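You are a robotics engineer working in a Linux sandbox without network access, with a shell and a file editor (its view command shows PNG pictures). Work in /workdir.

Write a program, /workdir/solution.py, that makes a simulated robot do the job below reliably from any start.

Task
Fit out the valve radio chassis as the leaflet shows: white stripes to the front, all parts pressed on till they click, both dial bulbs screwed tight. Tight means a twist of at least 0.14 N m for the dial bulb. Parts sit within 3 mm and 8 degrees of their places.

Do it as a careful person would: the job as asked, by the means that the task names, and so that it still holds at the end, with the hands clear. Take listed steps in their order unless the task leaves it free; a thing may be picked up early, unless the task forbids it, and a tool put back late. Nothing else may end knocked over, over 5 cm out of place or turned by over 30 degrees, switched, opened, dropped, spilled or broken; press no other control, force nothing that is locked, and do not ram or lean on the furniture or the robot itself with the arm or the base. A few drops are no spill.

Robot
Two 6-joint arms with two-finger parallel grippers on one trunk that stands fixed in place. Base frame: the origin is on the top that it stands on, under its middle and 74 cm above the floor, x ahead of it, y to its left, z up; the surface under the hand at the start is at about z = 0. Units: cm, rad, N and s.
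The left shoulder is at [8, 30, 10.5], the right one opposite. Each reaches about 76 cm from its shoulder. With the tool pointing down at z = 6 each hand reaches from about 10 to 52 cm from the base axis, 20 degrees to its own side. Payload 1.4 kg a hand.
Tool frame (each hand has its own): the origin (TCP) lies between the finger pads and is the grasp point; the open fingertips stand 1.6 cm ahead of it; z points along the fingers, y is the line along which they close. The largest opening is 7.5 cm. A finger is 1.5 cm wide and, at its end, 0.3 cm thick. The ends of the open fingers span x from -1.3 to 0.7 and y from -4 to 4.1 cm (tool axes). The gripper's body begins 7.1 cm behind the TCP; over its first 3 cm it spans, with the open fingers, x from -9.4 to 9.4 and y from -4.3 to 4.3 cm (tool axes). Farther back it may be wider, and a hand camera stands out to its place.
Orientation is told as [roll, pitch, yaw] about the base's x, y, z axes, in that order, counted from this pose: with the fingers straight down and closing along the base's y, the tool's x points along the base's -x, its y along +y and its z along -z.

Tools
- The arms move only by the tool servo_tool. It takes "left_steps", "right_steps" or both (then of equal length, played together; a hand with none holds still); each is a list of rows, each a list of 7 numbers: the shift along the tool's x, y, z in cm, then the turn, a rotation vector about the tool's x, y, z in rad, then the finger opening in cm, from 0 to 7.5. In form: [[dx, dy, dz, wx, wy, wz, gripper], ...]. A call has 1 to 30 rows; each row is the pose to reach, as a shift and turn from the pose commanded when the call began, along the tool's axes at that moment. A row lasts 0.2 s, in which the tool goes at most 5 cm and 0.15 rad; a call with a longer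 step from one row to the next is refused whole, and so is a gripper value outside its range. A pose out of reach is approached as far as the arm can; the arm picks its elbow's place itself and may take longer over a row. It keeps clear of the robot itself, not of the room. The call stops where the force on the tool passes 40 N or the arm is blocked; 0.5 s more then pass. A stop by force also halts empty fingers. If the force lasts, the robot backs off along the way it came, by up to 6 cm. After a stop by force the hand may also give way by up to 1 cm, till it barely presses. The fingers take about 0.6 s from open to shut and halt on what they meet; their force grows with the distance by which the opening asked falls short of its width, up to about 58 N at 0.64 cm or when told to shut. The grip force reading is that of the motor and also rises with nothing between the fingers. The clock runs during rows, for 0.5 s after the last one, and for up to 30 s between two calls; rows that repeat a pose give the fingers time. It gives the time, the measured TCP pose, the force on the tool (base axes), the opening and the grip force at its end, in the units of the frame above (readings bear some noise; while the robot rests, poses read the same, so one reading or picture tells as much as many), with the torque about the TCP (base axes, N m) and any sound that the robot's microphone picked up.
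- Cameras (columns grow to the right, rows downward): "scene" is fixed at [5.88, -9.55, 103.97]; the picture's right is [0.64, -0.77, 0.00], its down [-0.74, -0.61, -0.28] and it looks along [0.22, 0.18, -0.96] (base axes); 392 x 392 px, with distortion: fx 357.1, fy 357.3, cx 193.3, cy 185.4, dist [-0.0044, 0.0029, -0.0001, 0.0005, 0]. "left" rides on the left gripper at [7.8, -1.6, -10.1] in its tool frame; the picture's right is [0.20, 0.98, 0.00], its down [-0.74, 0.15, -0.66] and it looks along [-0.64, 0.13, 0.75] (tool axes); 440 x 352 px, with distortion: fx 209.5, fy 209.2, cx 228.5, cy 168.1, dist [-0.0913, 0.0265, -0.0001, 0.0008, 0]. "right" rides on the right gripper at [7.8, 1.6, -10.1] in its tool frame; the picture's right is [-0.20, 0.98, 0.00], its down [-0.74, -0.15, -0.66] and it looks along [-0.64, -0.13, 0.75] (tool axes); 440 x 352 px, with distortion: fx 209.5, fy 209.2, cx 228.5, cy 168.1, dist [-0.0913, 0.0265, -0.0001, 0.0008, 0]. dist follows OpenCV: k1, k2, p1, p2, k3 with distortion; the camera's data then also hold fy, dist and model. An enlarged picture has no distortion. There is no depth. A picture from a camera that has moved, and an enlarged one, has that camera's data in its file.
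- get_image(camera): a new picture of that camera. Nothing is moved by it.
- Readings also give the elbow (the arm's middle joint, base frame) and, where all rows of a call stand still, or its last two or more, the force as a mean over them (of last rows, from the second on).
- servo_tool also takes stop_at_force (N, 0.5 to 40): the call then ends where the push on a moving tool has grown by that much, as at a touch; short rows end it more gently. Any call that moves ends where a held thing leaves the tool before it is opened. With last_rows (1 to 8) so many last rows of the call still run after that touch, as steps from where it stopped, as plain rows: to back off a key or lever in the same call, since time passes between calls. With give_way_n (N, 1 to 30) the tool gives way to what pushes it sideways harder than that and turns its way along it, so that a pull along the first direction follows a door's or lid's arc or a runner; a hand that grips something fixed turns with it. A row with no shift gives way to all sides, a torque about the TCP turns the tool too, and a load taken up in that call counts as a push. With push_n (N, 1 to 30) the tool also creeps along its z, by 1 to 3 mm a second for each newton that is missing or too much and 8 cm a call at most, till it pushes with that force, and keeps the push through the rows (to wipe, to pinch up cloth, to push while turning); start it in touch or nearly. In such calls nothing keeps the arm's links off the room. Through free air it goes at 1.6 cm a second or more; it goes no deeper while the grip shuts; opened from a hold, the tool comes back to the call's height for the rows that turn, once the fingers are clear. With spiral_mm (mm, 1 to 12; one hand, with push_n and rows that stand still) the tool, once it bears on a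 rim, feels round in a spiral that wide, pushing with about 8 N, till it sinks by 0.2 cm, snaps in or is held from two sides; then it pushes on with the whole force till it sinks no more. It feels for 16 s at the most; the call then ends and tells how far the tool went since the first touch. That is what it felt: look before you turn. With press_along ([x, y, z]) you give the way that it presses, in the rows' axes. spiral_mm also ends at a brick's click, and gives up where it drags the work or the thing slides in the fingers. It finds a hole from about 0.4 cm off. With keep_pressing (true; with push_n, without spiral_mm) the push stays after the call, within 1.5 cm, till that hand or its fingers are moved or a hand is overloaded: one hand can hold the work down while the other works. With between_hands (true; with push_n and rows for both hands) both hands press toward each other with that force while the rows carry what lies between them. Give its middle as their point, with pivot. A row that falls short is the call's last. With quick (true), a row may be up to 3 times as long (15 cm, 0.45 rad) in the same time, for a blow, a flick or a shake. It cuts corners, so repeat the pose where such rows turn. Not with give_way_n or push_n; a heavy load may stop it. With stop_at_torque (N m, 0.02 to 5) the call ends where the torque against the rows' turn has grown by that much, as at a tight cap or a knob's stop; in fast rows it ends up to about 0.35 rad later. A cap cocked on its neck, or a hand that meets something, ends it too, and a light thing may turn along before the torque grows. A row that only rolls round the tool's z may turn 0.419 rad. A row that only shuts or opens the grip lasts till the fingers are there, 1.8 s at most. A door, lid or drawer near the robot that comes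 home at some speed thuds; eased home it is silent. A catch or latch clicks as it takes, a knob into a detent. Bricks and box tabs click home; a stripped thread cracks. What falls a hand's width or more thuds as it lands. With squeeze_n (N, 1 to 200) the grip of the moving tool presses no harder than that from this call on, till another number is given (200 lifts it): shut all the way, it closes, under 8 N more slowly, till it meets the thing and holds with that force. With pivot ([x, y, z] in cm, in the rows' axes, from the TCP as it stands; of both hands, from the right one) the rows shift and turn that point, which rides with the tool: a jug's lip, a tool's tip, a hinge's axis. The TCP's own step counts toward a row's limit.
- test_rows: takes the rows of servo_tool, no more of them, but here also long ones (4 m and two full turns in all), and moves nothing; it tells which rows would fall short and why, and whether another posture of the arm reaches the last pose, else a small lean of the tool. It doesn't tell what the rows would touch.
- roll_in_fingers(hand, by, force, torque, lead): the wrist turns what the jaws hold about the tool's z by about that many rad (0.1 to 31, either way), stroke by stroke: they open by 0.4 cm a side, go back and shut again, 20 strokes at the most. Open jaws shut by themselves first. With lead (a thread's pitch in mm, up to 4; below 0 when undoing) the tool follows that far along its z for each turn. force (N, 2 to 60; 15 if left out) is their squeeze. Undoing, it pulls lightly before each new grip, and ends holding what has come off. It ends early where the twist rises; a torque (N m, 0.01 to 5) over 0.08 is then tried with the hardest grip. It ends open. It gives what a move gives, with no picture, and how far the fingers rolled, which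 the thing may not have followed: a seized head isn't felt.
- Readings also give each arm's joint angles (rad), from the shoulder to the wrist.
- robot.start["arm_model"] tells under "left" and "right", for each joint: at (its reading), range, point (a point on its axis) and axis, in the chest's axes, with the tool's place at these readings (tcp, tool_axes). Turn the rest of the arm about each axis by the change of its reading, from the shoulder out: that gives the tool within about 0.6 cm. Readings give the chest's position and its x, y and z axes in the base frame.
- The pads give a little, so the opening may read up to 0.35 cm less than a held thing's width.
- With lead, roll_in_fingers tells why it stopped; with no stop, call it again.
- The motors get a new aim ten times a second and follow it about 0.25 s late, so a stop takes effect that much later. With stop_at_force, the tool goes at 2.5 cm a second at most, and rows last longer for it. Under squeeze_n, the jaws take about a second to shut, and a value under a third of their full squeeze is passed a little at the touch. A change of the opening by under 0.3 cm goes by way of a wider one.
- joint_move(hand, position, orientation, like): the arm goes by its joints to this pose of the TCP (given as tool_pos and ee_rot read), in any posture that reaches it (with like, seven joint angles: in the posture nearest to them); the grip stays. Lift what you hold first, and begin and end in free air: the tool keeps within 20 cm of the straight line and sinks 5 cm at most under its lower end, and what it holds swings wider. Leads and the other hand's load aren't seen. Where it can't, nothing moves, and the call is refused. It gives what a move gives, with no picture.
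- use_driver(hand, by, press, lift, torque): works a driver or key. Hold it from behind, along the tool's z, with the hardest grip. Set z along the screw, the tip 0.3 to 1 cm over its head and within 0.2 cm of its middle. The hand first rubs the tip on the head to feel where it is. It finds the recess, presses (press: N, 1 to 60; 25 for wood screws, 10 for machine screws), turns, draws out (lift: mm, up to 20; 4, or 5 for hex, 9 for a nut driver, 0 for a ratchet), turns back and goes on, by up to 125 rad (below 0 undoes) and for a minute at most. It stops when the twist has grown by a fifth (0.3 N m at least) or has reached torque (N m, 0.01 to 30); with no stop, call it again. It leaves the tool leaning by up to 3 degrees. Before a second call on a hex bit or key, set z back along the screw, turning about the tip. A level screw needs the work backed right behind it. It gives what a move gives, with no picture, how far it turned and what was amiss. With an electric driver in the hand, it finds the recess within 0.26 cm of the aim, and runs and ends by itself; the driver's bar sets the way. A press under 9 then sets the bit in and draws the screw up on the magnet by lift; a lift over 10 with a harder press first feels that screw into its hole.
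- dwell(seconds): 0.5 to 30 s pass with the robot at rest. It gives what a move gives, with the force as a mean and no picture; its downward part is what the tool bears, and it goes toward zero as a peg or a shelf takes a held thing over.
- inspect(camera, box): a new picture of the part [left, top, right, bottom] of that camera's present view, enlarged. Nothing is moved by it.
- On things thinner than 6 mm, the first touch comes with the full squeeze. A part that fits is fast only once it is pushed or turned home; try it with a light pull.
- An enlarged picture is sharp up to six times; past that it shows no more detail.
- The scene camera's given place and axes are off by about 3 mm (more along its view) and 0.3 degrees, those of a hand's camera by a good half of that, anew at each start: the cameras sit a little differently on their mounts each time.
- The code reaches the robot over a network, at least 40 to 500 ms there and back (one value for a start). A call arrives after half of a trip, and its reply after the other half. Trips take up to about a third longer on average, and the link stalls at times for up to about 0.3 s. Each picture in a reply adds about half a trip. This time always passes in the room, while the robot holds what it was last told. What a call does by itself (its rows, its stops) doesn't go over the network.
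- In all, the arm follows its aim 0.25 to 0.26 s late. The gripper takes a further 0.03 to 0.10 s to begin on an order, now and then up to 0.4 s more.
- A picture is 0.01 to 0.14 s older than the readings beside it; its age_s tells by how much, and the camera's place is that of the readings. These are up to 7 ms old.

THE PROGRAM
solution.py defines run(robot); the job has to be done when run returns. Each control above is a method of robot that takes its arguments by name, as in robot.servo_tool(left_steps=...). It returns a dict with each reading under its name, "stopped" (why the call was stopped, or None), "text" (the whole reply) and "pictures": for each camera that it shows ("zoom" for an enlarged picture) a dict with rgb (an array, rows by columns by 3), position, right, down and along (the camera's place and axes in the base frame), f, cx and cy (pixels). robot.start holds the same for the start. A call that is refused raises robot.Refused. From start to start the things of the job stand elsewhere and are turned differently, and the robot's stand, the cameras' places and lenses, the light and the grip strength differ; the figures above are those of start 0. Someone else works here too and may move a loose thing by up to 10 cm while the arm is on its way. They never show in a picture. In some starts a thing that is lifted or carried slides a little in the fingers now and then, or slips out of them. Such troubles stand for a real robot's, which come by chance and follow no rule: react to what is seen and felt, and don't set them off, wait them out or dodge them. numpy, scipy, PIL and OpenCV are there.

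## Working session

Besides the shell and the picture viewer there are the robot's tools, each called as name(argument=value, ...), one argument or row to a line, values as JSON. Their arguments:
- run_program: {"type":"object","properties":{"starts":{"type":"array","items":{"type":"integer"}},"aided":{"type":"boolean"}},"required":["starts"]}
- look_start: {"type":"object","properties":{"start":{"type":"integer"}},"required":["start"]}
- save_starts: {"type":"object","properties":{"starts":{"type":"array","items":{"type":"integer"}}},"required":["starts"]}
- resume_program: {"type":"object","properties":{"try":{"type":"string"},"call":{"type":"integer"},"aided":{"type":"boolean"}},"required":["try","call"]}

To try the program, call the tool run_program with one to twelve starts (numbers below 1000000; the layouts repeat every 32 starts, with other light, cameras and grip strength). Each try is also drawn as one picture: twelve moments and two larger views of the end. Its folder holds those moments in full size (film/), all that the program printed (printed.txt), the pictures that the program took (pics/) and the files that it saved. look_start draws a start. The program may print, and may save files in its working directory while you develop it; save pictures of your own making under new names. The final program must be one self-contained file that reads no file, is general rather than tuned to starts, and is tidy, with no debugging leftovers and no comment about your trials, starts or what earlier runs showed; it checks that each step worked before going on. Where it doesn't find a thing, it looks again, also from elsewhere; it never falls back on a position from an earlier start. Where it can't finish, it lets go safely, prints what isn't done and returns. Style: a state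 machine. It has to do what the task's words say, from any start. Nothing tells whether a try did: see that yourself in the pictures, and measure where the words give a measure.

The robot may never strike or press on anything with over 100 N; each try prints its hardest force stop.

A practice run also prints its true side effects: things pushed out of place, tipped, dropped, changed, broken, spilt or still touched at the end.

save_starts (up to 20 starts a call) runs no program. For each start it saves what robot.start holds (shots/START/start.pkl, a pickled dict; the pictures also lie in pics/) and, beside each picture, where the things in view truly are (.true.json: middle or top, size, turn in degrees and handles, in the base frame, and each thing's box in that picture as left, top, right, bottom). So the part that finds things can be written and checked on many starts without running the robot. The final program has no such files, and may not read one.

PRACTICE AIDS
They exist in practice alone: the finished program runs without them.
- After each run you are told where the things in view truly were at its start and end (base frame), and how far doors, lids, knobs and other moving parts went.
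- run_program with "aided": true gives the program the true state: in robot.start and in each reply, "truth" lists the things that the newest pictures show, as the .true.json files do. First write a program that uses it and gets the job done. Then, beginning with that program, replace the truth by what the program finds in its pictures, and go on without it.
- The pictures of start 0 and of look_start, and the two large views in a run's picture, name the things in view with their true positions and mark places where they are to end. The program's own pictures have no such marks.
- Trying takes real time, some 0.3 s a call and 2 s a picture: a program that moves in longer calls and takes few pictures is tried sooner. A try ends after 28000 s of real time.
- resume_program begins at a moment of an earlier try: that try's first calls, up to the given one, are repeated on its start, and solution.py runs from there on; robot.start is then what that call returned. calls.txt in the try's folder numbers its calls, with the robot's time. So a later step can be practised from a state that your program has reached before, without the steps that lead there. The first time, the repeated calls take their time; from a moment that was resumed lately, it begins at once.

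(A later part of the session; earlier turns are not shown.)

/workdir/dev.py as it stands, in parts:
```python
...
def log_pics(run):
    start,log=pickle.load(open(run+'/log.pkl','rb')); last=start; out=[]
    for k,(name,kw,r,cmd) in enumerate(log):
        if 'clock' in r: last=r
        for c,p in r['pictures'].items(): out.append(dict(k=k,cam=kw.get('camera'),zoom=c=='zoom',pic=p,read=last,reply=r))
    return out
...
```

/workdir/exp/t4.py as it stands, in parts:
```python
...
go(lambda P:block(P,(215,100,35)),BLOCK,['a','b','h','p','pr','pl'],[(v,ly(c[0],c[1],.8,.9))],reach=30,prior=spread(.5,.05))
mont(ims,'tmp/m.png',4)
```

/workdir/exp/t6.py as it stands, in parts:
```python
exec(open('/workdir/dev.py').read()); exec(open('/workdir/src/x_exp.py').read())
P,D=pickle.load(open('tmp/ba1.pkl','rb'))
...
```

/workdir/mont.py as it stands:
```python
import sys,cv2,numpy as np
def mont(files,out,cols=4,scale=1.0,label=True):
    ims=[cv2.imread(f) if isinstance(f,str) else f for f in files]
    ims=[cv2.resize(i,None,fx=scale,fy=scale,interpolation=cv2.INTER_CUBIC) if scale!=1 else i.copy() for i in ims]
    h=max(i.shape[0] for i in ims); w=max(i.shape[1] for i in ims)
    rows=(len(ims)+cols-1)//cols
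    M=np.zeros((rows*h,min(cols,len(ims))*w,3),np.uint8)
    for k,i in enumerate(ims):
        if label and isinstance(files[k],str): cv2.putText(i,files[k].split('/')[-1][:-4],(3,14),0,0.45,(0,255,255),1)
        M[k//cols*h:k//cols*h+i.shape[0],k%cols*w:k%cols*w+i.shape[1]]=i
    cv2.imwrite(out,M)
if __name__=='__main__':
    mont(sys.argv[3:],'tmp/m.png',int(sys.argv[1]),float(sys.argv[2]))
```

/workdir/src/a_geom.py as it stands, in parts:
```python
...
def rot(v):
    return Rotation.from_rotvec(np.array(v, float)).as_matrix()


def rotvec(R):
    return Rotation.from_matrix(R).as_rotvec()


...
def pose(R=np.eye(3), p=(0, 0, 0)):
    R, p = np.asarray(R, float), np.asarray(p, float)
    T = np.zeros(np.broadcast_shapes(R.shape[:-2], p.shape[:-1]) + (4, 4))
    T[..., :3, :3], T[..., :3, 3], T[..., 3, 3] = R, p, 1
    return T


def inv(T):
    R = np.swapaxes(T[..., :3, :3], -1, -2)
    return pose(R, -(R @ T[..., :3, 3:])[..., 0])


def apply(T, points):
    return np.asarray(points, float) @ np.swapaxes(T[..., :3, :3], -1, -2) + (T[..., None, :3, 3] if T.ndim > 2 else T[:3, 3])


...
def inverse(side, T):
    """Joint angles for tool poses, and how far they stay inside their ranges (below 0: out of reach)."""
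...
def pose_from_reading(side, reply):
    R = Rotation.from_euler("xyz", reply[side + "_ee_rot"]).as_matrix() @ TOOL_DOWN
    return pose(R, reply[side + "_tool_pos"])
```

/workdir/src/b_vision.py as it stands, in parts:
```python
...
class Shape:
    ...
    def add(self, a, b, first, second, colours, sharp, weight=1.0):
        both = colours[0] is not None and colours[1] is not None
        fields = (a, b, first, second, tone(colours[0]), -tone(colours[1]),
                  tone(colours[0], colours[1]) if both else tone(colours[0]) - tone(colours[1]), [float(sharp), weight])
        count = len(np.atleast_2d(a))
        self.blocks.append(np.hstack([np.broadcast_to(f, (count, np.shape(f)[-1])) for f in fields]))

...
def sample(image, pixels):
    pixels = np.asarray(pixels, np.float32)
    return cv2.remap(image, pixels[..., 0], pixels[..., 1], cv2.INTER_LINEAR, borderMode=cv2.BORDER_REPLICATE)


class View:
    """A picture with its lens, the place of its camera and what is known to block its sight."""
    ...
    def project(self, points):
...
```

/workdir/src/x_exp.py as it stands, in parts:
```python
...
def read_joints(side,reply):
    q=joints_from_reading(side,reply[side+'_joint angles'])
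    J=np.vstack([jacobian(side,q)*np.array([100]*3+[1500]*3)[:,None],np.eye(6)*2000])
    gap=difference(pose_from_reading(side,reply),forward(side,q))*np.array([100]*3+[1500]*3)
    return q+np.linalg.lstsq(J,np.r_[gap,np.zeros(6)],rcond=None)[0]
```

run_program(
  starts=[0],
)

```text
start 0: the program ran to its end; ended at 65 s after 36 calls; force stops 0; side effects: none; picture: runs/009_start0/film.png
truly, at the start (base frame, cm): valve radio chassis middle [30.0, 12.0, 4.4], turned -90.0 degrees; red valve middle [23.1, 33.4, 5.8], turned -113.0 degrees; gold valve middle [29.3, 40.6, 5.8], turned -103.0 degrees; clear glass valve middle [29.5, 33.6, 6.2], turned -58.0 degrees; black valve middle [35.7, 40.9, 6.0], turned -118.0 degrees; green coil middle [13.4, -0.5, 3.1], turned 108.0 degrees; yellow coil middle [63.5, -18.5, 3.1], turned -135.0 degrees; purple coil middle [45.8, 9.6, 3.1], turned -21.0 degrees; screening can middle [42.1, 41.1, 5.6], turned -88.0 degrees; screening can middle [16.8, 33.1, 5.6], turned -88.0 degrees; blue capacitor middle [50.8, 26.0, 1.5], turned 169.0 degrees; blue capacitor middle [44.0, 22.4, 1.5], turned 146.0 degrees; dial bulb middle [28.4, -10.0, 2.7], turned -90.0 degrees; dial bulb middle [28.4, -17.0, 2.7], turned -90.0 degrees; brown fluted knob middle [24.3, -12.2, 3.0], turned -74.0 degrees; brown fluted knob middle [20.5, -18.8, 3.0], turned 106.0 degrees
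truly, at the end (base frame, cm): valve radio chassis middle [30.0, 12.0, 4.4], turned -90.0 degrees; red valve middle [22.9, 40.4, 5.8], turned -68.0 degrees; gold valve middle [29.3, 40.6, 5.8], turned -103.0 degrees; clear glass valve middle [29.5, 33.6, 6.2], turned -58.0 degrees; black valve middle [35.7, 40.9, 6.0], turned -118.0 degrees; green coil middle [13.4, -0.5, 3.1], turned 108.0 degrees; yellow coil middle [63.5, -18.5, 3.1], turned -135.0 degrees; screening can middle [42.1, 41.1, 5.6], turned -88.0 degrees; screening can middle [16.8, 33.1, 5.6], turned -88.0 degrees; blue capacitor middle [50.8, 26.0, 1.5], turned 169.0 degrees; blue capacitor middle [44.0, 22.4, 1.5], turned 146.0 degrees; dial bulb middle [28.4, -10.0, 2.7], turned -90.0 degrees; dial bulb middle [28.4, -17.0, 2.7], turned -90.0 degrees; brown fluted knob middle [24.3, -12.2, 3.0], turned -74.0 degrees; brown fluted knob middle [20.5, -18.8, 3.0], turned 106.0 degrees; black fluted knob middle [41.2, -17.0, 3.0], turned -90.0 degrees
[32.221 -3.043 43.158]
[35.338  0.107 47.522]
[32.221 -3.043 43.158]
[35.338  0.107 47.522]
[32.221 -3.043 43.158]
[28.445 -5.363 47.522]
```

```bash
cd /workdir && cat > exp/t7.py <<'EOF'
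exec(open('/workdir/dev.py').read())
L=log_pics('runs/009_start0'); ims=[]
for k in (0,3,1,4,7,10):
    e=L[k]; v=View(e['pic']); T=pose_from_reading('left',e['read'])
    # rectify onto the tool plane facing the camera
    ax=0 if abs(T[2,0])<0.5 else 1
    big=k%3==0
    s=20 if big else 40
    zs=np.arange(-24,6,1/s) if big else np.arange(-10,5,1/s); us=np.arange(-15,15,1/s) if big else np.arange(-10 if ax==0 else -7.5,5 if ax==0 else 7.5,1/s)
    Z,U=np.meshgrid(zs,us,indexing='ij'); X=np.zeros(Z.shape+(3,)); X[...,2]=Z; X[...,ax]=U
    print(k,ax,apply(inv(T),v.camera[:3,3]))
    im=sample(v.rgb,v.project(apply(T,X))[0])[:,:,::-1]; im=np.clip((im/255.)**0.6*255,0,255).astype(np.uint8).copy()
    st=2 if big else 1
    for z in range(int(zs[0]),int(zs[-1])+1):
        if z%st==0:
            cv2.putText(im,str(z),(0,int((z-zs[0])*s)+4),0,.4,(0,255,255))
            for u in range(int(us[0]),int(us[-1])+1):
                if u%st==0:
                    cv2.circle(im,(int((u-us[0])*s),int((z-zs[0])*s)),1 if u and z else 2,(0,0,255),-1)
                    if z==int(zs[0])+2: cv2.putText(im,str(u),(int((u-us[0])*s)-5,12),0,.4,(0,255,255))
    ims.append(im)
mont(ims,'tmp/m.png',3)
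EOF
python3 exp/t7.py
```

```text
0 1 [-61.87  -25.009  -4.926]
3 0 [-29.36   57.425  -4.461]
1 1 [-61.87  -25.009  -4.926]
4 0 [-29.36   57.425  -4.461]
7 1 [-62.084 -24.353  -4.516]
10 0 [-29.586  57.332  -4.414]
```

View /workdir/tmp/m.png

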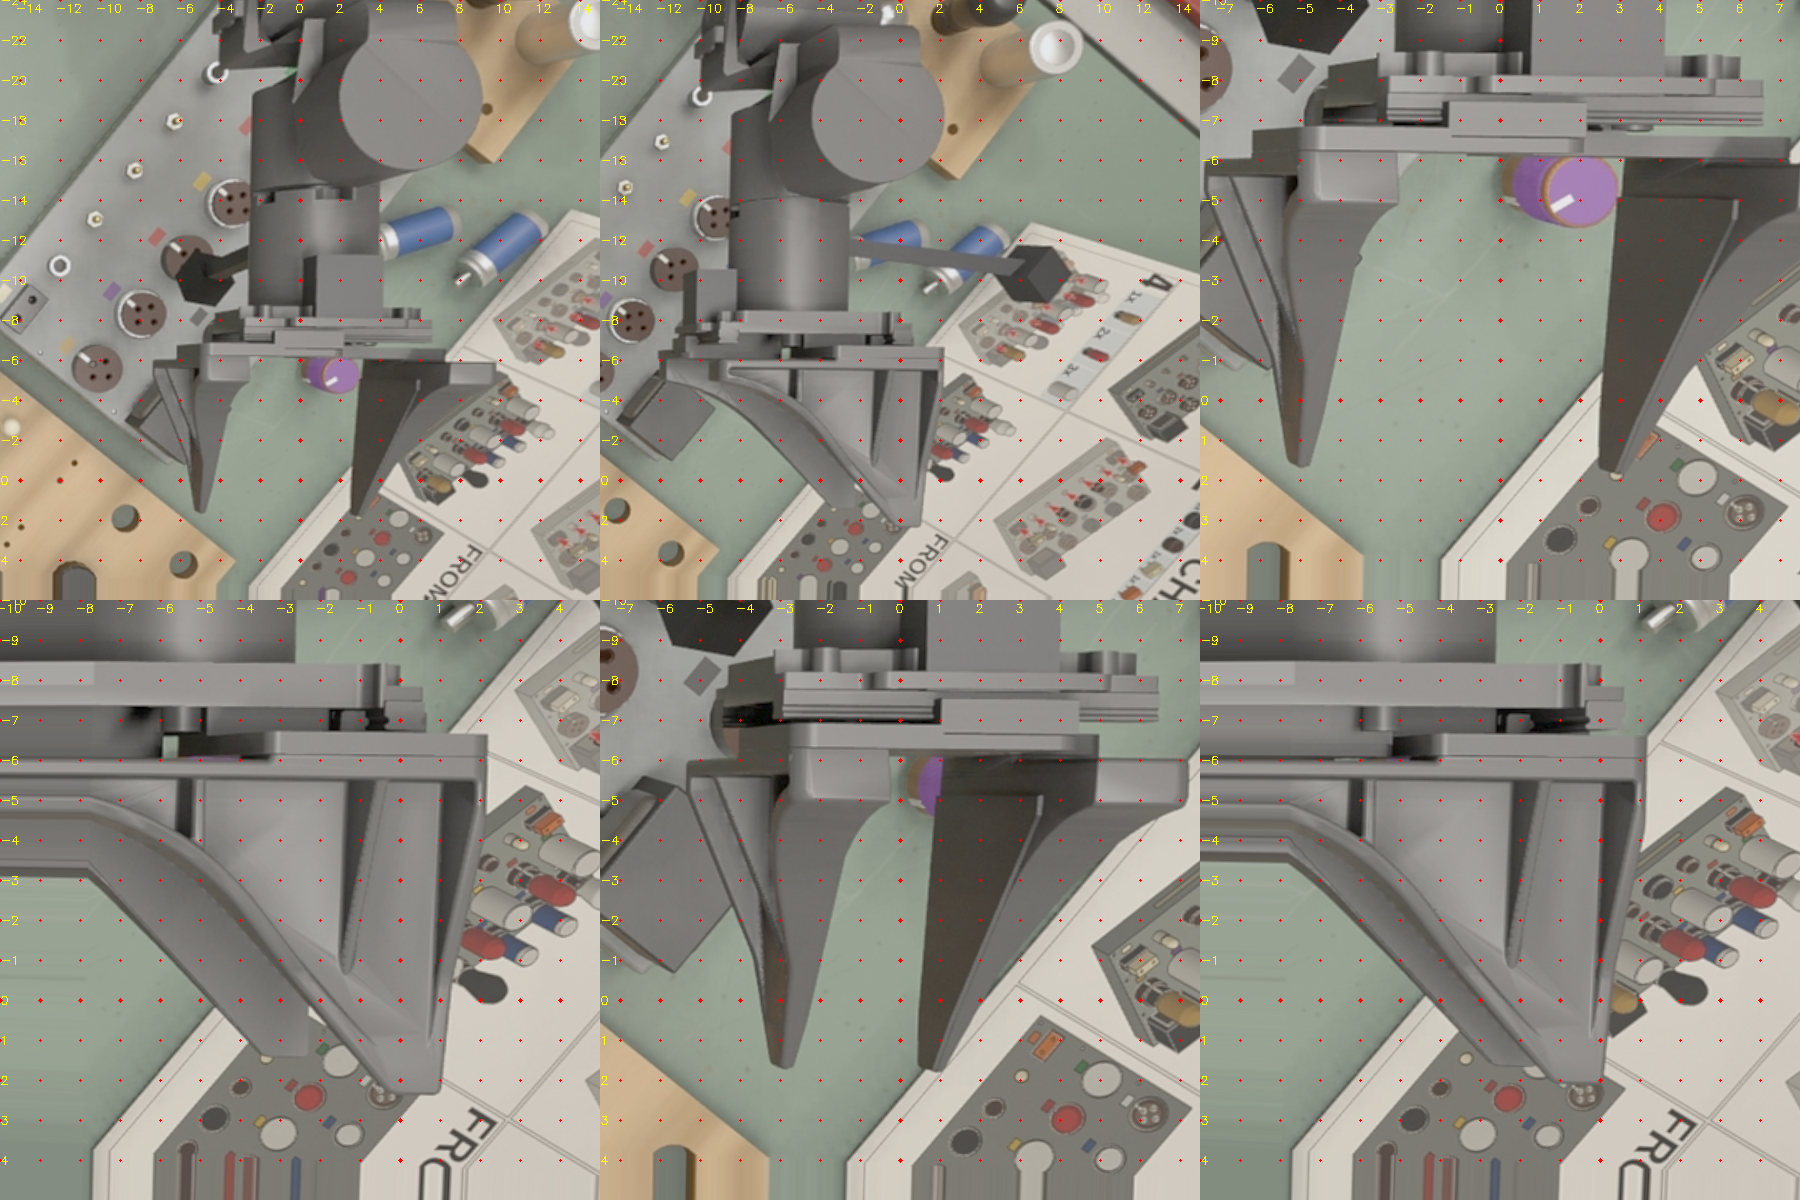

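```bash
cd /workdir && cat > exp/t8.py <<'EOF'
exec(open('/workdir/dev.py').read())
exec(open('/workdir/src/x_exp.py').read())
for run in ('006_start5','006_start9','006_start22'):
    start,log=pickle.load(open(f'runs/{run}/log.pkl','rb'))
    S=[(inverse('left',cmd['left'])[0],read_joints('left',r)) for name,kw,r,cmd in log if name=='servo_tool']
    i0=[i for i in range(len(S)-1) if abs(S[i+1][0][0]-S[i][0][0]-0.04)<1e-6][0]
    q0=S[i0][0]
    print(run,'cmd',[40,45,50,45,40,30,20,10,0,-40,0])
    for j in range(6): print(j,[round((S[i0+1+11*j+k][1][j]-q0[j])*1000) for k in range(11)])
for s in sorted(os.listdir('shots'),key=int):
    st=pickle.load(open(f'shots/{s}/start.pkl','rb')); p=st['pictures']['scene']
    if p['position'][2]<90: print(s,p['position'],p['f'])
print(st['arm_model']['left'])
EOF
python3 exp/t8.py; grep -v "^j" runs/008_start5/out.txt | head -14
```

```text
006_start5 cmd [40, 45, 50, 45, 40, 30, 20, 10, 0, -40, 0]
0 [34, 41, 46, 44, 40, 36, 24, 13, -1, -41, -7]
1 [33, 37, 37, 37, 37, 35, 30, 21, 14, -22, -10]
2 [29, 38, 41, 40, 40, 40, 35, 17, 5, -35, -7]
3 [36, 41, 41, 41, 41, 39, 36, 22, 8, -32, -2]
4 [36, 35, 40, 42, 40, 37, 28, 20, 5, -27, -5]
5 [30, 41, 41, 41, 39, 38, 25, 24, 13, -27, -4]
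006_start9 cmd [40, 45, 50, 45, 40, 30, 20, 10, 0, -40, 0]
0 [35, 40, 45, 44, 40, 35, 26, 15, 6, -40, -1]
1 [33, 33, 45, 44, 44, 44, 34, 25, 10, -35, -9]
2 [34, 40, 43, 43, 43, 42, 29, 22, 7, -32, -7]
3 [32, 32, 45, 45, 45, 40, 36, 24, 10, -24, -4]
4 [31, 30, 42, 40, 39, 35, 31, 23, 9, -28, -7]
5 [37, 38, 45, 46, 46, 36, 32, 16, 7, -31, -4]
006_start22 cmd [40, 45, 50, 45, 40, 30, 20, 10, 0, -40, 0]
0 [33, 40, 45, 43, 40, 34, 26, 16, 4, -34, -8]
1 [33, 33, 42, 42, 43, 40, 31, 23, 11, -29, -12]
2 [34, 34, 37, 38, 36, 36, 31, 18, 9, -29, -5]
3 [35, 36, 48, 44, 45, 34, 34, 24, 12, -30, -3]
4 [33, 37, 40, 42, 42, 33, 32, 16, 4, -30, -7]
5 [29, 41, 40, 40, 41, 37, 26, 16, 7, -29, -2]
8 [ -5.25 -27.88  89.12] 432.1
10 [-17.21  92.54  66.87] 371.1
16 [-17.84 -48.05  63.96] 383.9
19 [-12.7   82.84  54.32] 385.8
23 [-8.47  1.59 64.1 ] 183.4
24 [-18.98  74.81  37.41] 380.2
27 [-47.27 102.92  51.07] 545.3
30 [ 5.62 86.64 32.82] 422.8
{'at': [-1.0842, 0.35919, 0.0, 1.43152, 1.3247, 1.57935, -1.08001], 'range': [[-2.58309, 3.01942], [-1.53589, 2.05949], [0.0, 0.0], [0.03491, 3.05433], [-1.53589, 1.53589], [0.03491, 3.10669], [-2.05949, 2.05949]], 'point': [[6.0, 30.0, -4.09], [6.94, 31.77, 0.0], [6.94, 31.77, 0.0], [11.28, 39.97, 24.72], [23.07, 62.26, 25.23], [25.01, 65.93, 17.93], [23.18, 62.53, 14.3]], 'axis': [[0.0, 0.0, -1.0], [-0.8839, 0.4676, 0.0], [0.0, 0.0, 0.0], [-0.8839, 0.4676, 0.0], [-0.8839, 0.4676, 0.0], [0.4675, 0.8836, 0.0262], [-0.0047, -0.0272, 0.9996]], 'slides': [False, False, False, False, False, False, False], 'tcp': [18.84, 62.87, 1.19], 'tool_axes': [[-1.0, -0.0043, -0.0048], [-0.0044, 0.9996, 0.0271], [0.0047, 0.0272, -0.9996]]}
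plain0 5.1 err [  2. -12.  -3.  -4.  10.   8.] c [ 0.  0. -0. -0.  0.  0.] dp [ 0.08 -0.15  0.43] F [1.7, -0.9, 1.0] 
plain2 6.8 err [ 2. -1.  0.  1.  1. -1.] c [-2.  8.  2.  2. -8. -5.] dp [-0.01  0.03  0.01] F [0.0, 0.1, 0.3] 
plain5 9.4 err [ 1.  2.  0.  1.  2. -1.] c [-5.  9.  2.  1. -9. -4.] dp [-0.02  0.02 -0.08] F [-0.7, 0.5, -0.5] 
plain0 10.5 err [ -1.  14. -10.   9.  -6.  -2.] c [ 0. -0. -0. -0. -0.  0.] dp [ 0.09  0.03 -0.15] F [-1.0, -1.0, 0.2] 
plain2 12.3 err [ 1. -1.  0.  1.  5. -0.] c [  1. -11.   8.  -7.   8.   2.] dp [-0.04 -0.02  0.01] F [1.0, -0.8, 1.8] 
plain5 14.9 err [-1. -0.  1. -0.  3. -1.] c [ -1. -10.   7.  -7.  -0.   4.] dp [-0.05 -0.06 -0.01] F [1.5, -0.4, 1.7] 
plain0 15.9 err [ 4. -7.  9. -5.  7. 10.] c [-0. -0.  0. -0. -0.  0.] dp [-0.08  0.12 -0.04] F [1.4, -0.2, 0.4] 
plain2 17.6 err [ 1.  0. -1.  2.  2. -0.] c [ -5.   7.  -9.   4.  -8. -10.] dp [-0.01  0.    0.02] F [-0.8, 1.4, -1.9] 
plain5 20.3 err [ 1.  0. -2.  2.  2. -0.] c [ -6.   6.  -6.   1. -12. -10.] dp [-0.01 -0.01  0.03] F [-1.5, 0.9, -0.5] 
plain0 21.2 err [  4.  16. -12.   9.  -7.  -4.] c [ 0.  0. -0.  0.  0. -0.] dp [ 0.22  0.13 -0.12] F [2.1, -0.9, 1.7] 
plain2 23.0 err [-1. -3.  3. -2. -2. -2.] c [-5. -9.  8. -7.  6.  4.] dp [-0.03  0.    0.01] F [1.8, -0.1, 1.4] 
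plain5 25.6 err [-3. -2.  3. -2.  0. -1.] c [-3. -3.  2. -3.  5.  3.] dp [-0.07 -0.07 -0.03] F [-0.7, 1.3, -1.6] 
hold 30.5 err [-6. -9. 13. -2.  8.  0.] c [ 0. -0.  0. -0.  0.  0.] dp [-0.39 -0.13 -0.11] F [-1.44, 0.65, -0.97] 
hold 35.2 err [  0.  10.   2.  -6. -13.   4.] c [0. 0. 0. 0. 0. 0.] dp [ 0.24  0.13 -0.31] F [0.49, -0.1, -0.48] 
```

View /workdir/tmp/sheet0.png

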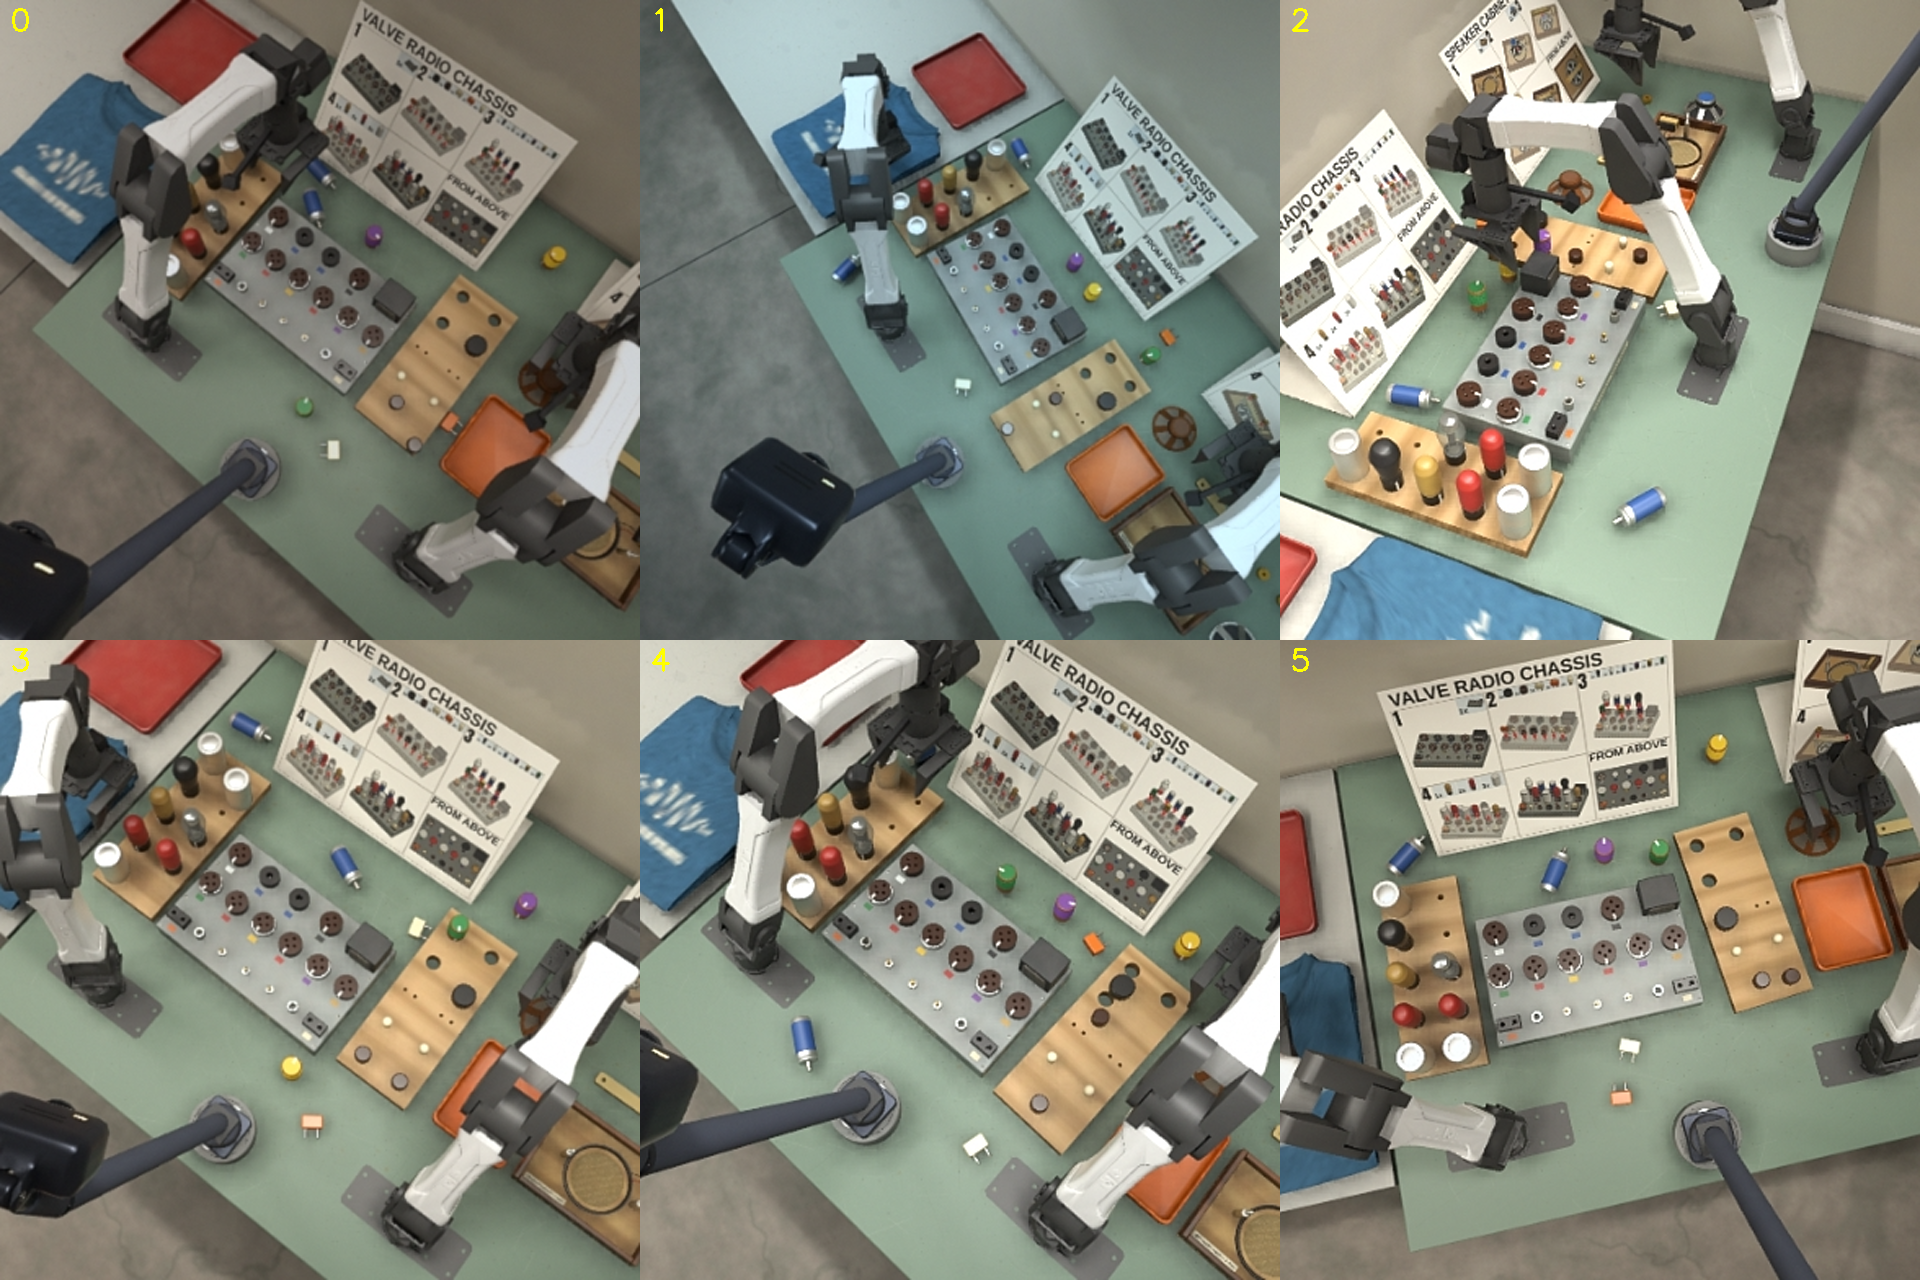

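```bash
cd /workdir && cat > exp/t9.py <<'EOF'
exec(open('/workdir/dev.py').read())
ims=[]
for side in ('left','right'):
    A=np.array([pickle.load(open(f'shots/{s}/start.pkl','rb'))['pictures'][side]['rgb'] for s in os.listdir('shots')]).astype(float)
    g=(A.mean(3)<62).mean(0)
    ims.append(cv2.resize((np.dstack([g]*3)*255).astype(np.uint8),None,fx=2,fy=2,interpolation=cv2.INTER_NEAREST))
    ims.append(cv2.resize(((np.median(A,0)[:,:,::-1]/255)**0.6*255).astype(np.uint8),None,fx=2,fy=2,interpolation=cv2.INTER_CUBIC))
mont(ims,'tmp/m.png',2)
EOF
python3 exp/t9.py
```

```text
(no output)
```

View /workdir/tmp/m.png

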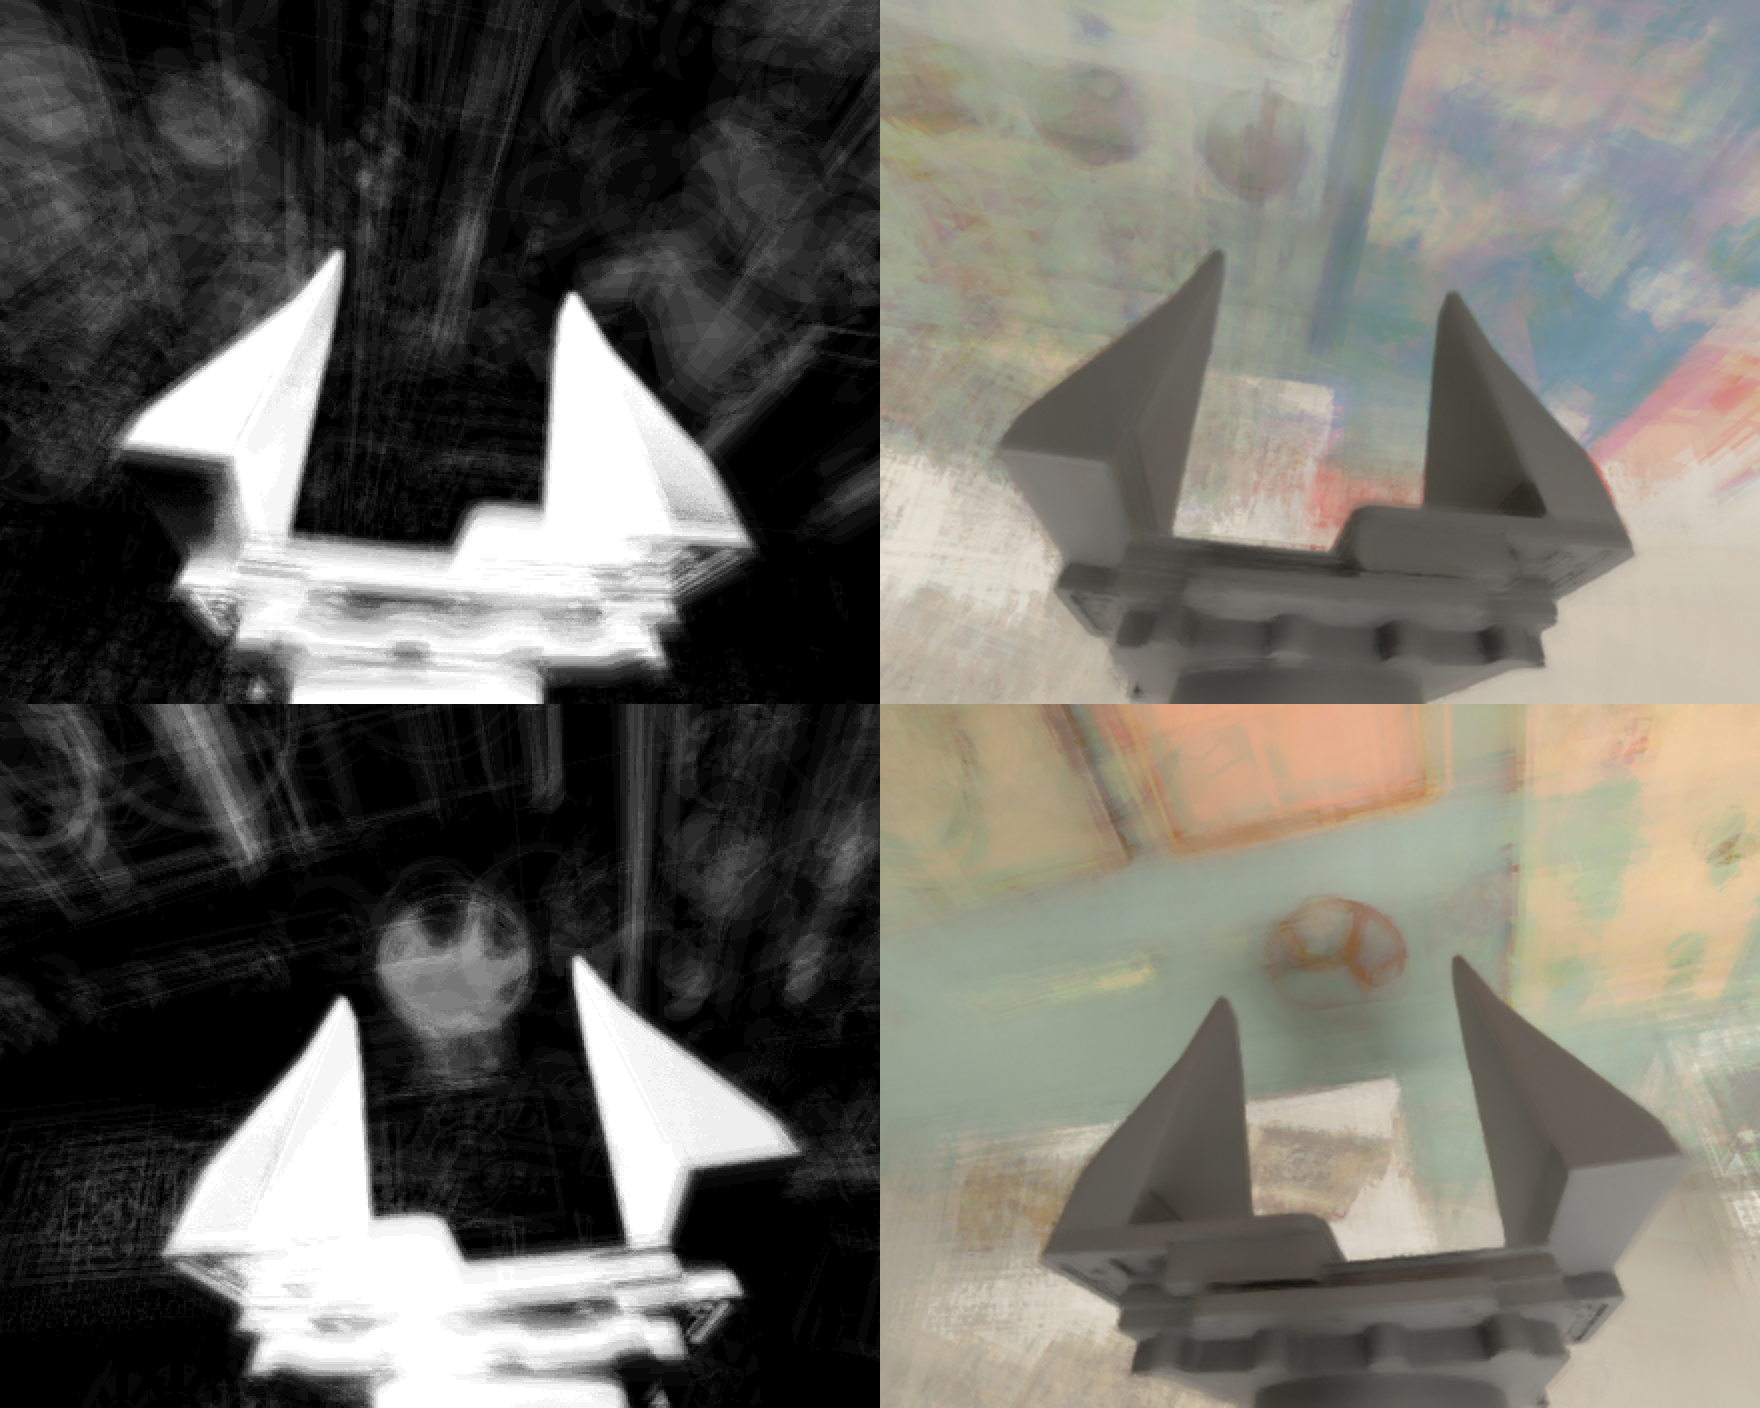

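```bash
cd /workdir && cat > exp/t10.py <<'EOF'
exec(open('/workdir/dev.py').read()); exec(open('/workdir/src/x_exp.py').read())
for side in ('left','right'):
    A=[]
    for s in os.listdir('shots'):
        st=pickle.load(open(f'shots/{s}/start.pkl','rb')); D=inv(pose_from_reading(side,st))@View(st['pictures'][side]).camera
        A.append(np.r_[D[:3,3],rotvec(D[:3,:3])])
    A=np.array(A); print(side,A.mean(0).round(4),A.std(0).round(4))
    v=View(st['pictures'][side],pose(rot(A.mean(0)[3:]),A.mean(0)[:3]))
    print(v.project(np.array([[.6,-3.75,1.6],[.6,3.75,1.6],[.6,-6.4,-5.5],[.6,6.4,-5.5]]))[0]*2)
for s in sorted(os.listdir('shots'),key=int)[:30]:
    T=json.load(open(f'shots/{s}/pics/000_scene.true.json'))['things']
    for t in T:
        if s in('0',): print(t['name'],t['size'],t['foot_top_z'],{k:v for k,v in t.items() if k not in('name','size','foot_top_z','centre','yaw','tilt','box')})
names=set()
for f in glob.glob('shots/*/pics/*.true.json'):
    for t in json.load(open(f))['things']: names.add((t['name'],tuple(t.get('size',()))))
for n in sorted(names): print(n)
EOF
python3 exp/t10.py; python3 mont.py 4 1 runs/007_start30/pics/00[1-8]_zoom.png runs/007_start30/pics/01[156]_zoom.png runs/007_start5/pics/00[5-8]_zoom.png runs/007_start5/pics/012_zoom.png
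```

```text
left [ 7.758 -1.606 -9.998 -0.599 -0.488  1.303] [0.029 0.031 0.02  0.001 0.001 0.001]
[[344.334 251.979]
 [569.205 291.679]
 [126.219 422.06 ]
 [738.548 492.842]]
right [  7.762   1.607 -10.069  -0.515  -0.633   1.69 ] [0.026 0.026 0.017 0.001 0.001 0.001]
[[345.411 290.514]
 [569.392 250.93 ]
 [177.995 489.516]
 [786.848 419.551]]
valve radio chassis [33.0, 21.0, 8.8] [0.0, 8.8] {}
red valve [3.4, 3.4, 10.5] [0.5, 11.0] {}
gold valve [3.4, 3.4, 10.5] [0.5, 11.0] {}
clear glass valve [4.1, 4.1, 11.4] [0.5, 11.9] {}
black valve [4.2, 4.2, 10.9] [0.5, 11.4] {}
green coil [3.1, 3.1, 6.1] [0.0, 6.1] {}
yellow coil [3.1, 3.1, 6.1] [0.0, 6.1] {}
purple coil [3.1, 3.1, 6.1] [0.0, 6.1] {}
screening can [4.4, 4.4, 7.2] [2.0, 9.2] {}
screening can [4.4, 4.4, 7.2] [2.0, 9.2] {}
blue capacitor [3.0, 3.0, 8.3] [0.0, 3.0] {}
blue capacitor [3.0, 3.0, 8.3] [0.0, 3.0] {}
dial bulb [1.5, 1.5, 3.2] [1.1, 4.3] {}
dial bulb [1.5, 1.5, 3.2] [1.1, 4.3] {}
brown fluted knob [2.6, 2.6, 1.9] [2.0, 3.9] {}
brown fluted knob [2.6, 2.6, 1.9] [2.0, 3.9] {}
('black fluted knob', (3.8, 3.8, 1.9))
('black valve', (4.2, 4.2, 10.9))
('blue capacitor', (3.0, 3.0, 8.3))
('brown fluted knob', (2.6, 2.6, 1.9))
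('clear glass valve', (4.1, 4.1, 11.4))
('dial bulb', (1.5, 1.5, 3.2))
('gold valve', (3.4, 3.4, 10.5))
('green coil', (3.1, 3.1, 6.1))
('purple coil', (3.1, 3.1, 6.1))
('red valve', (3.4, 3.4, 10.5))
('screening can', (4.4, 4.4, 7.2))
('valve radio chassis', (33.0, 21.0, 8.8))
('yellow coil', (3.1, 3.1, 6.1))
```

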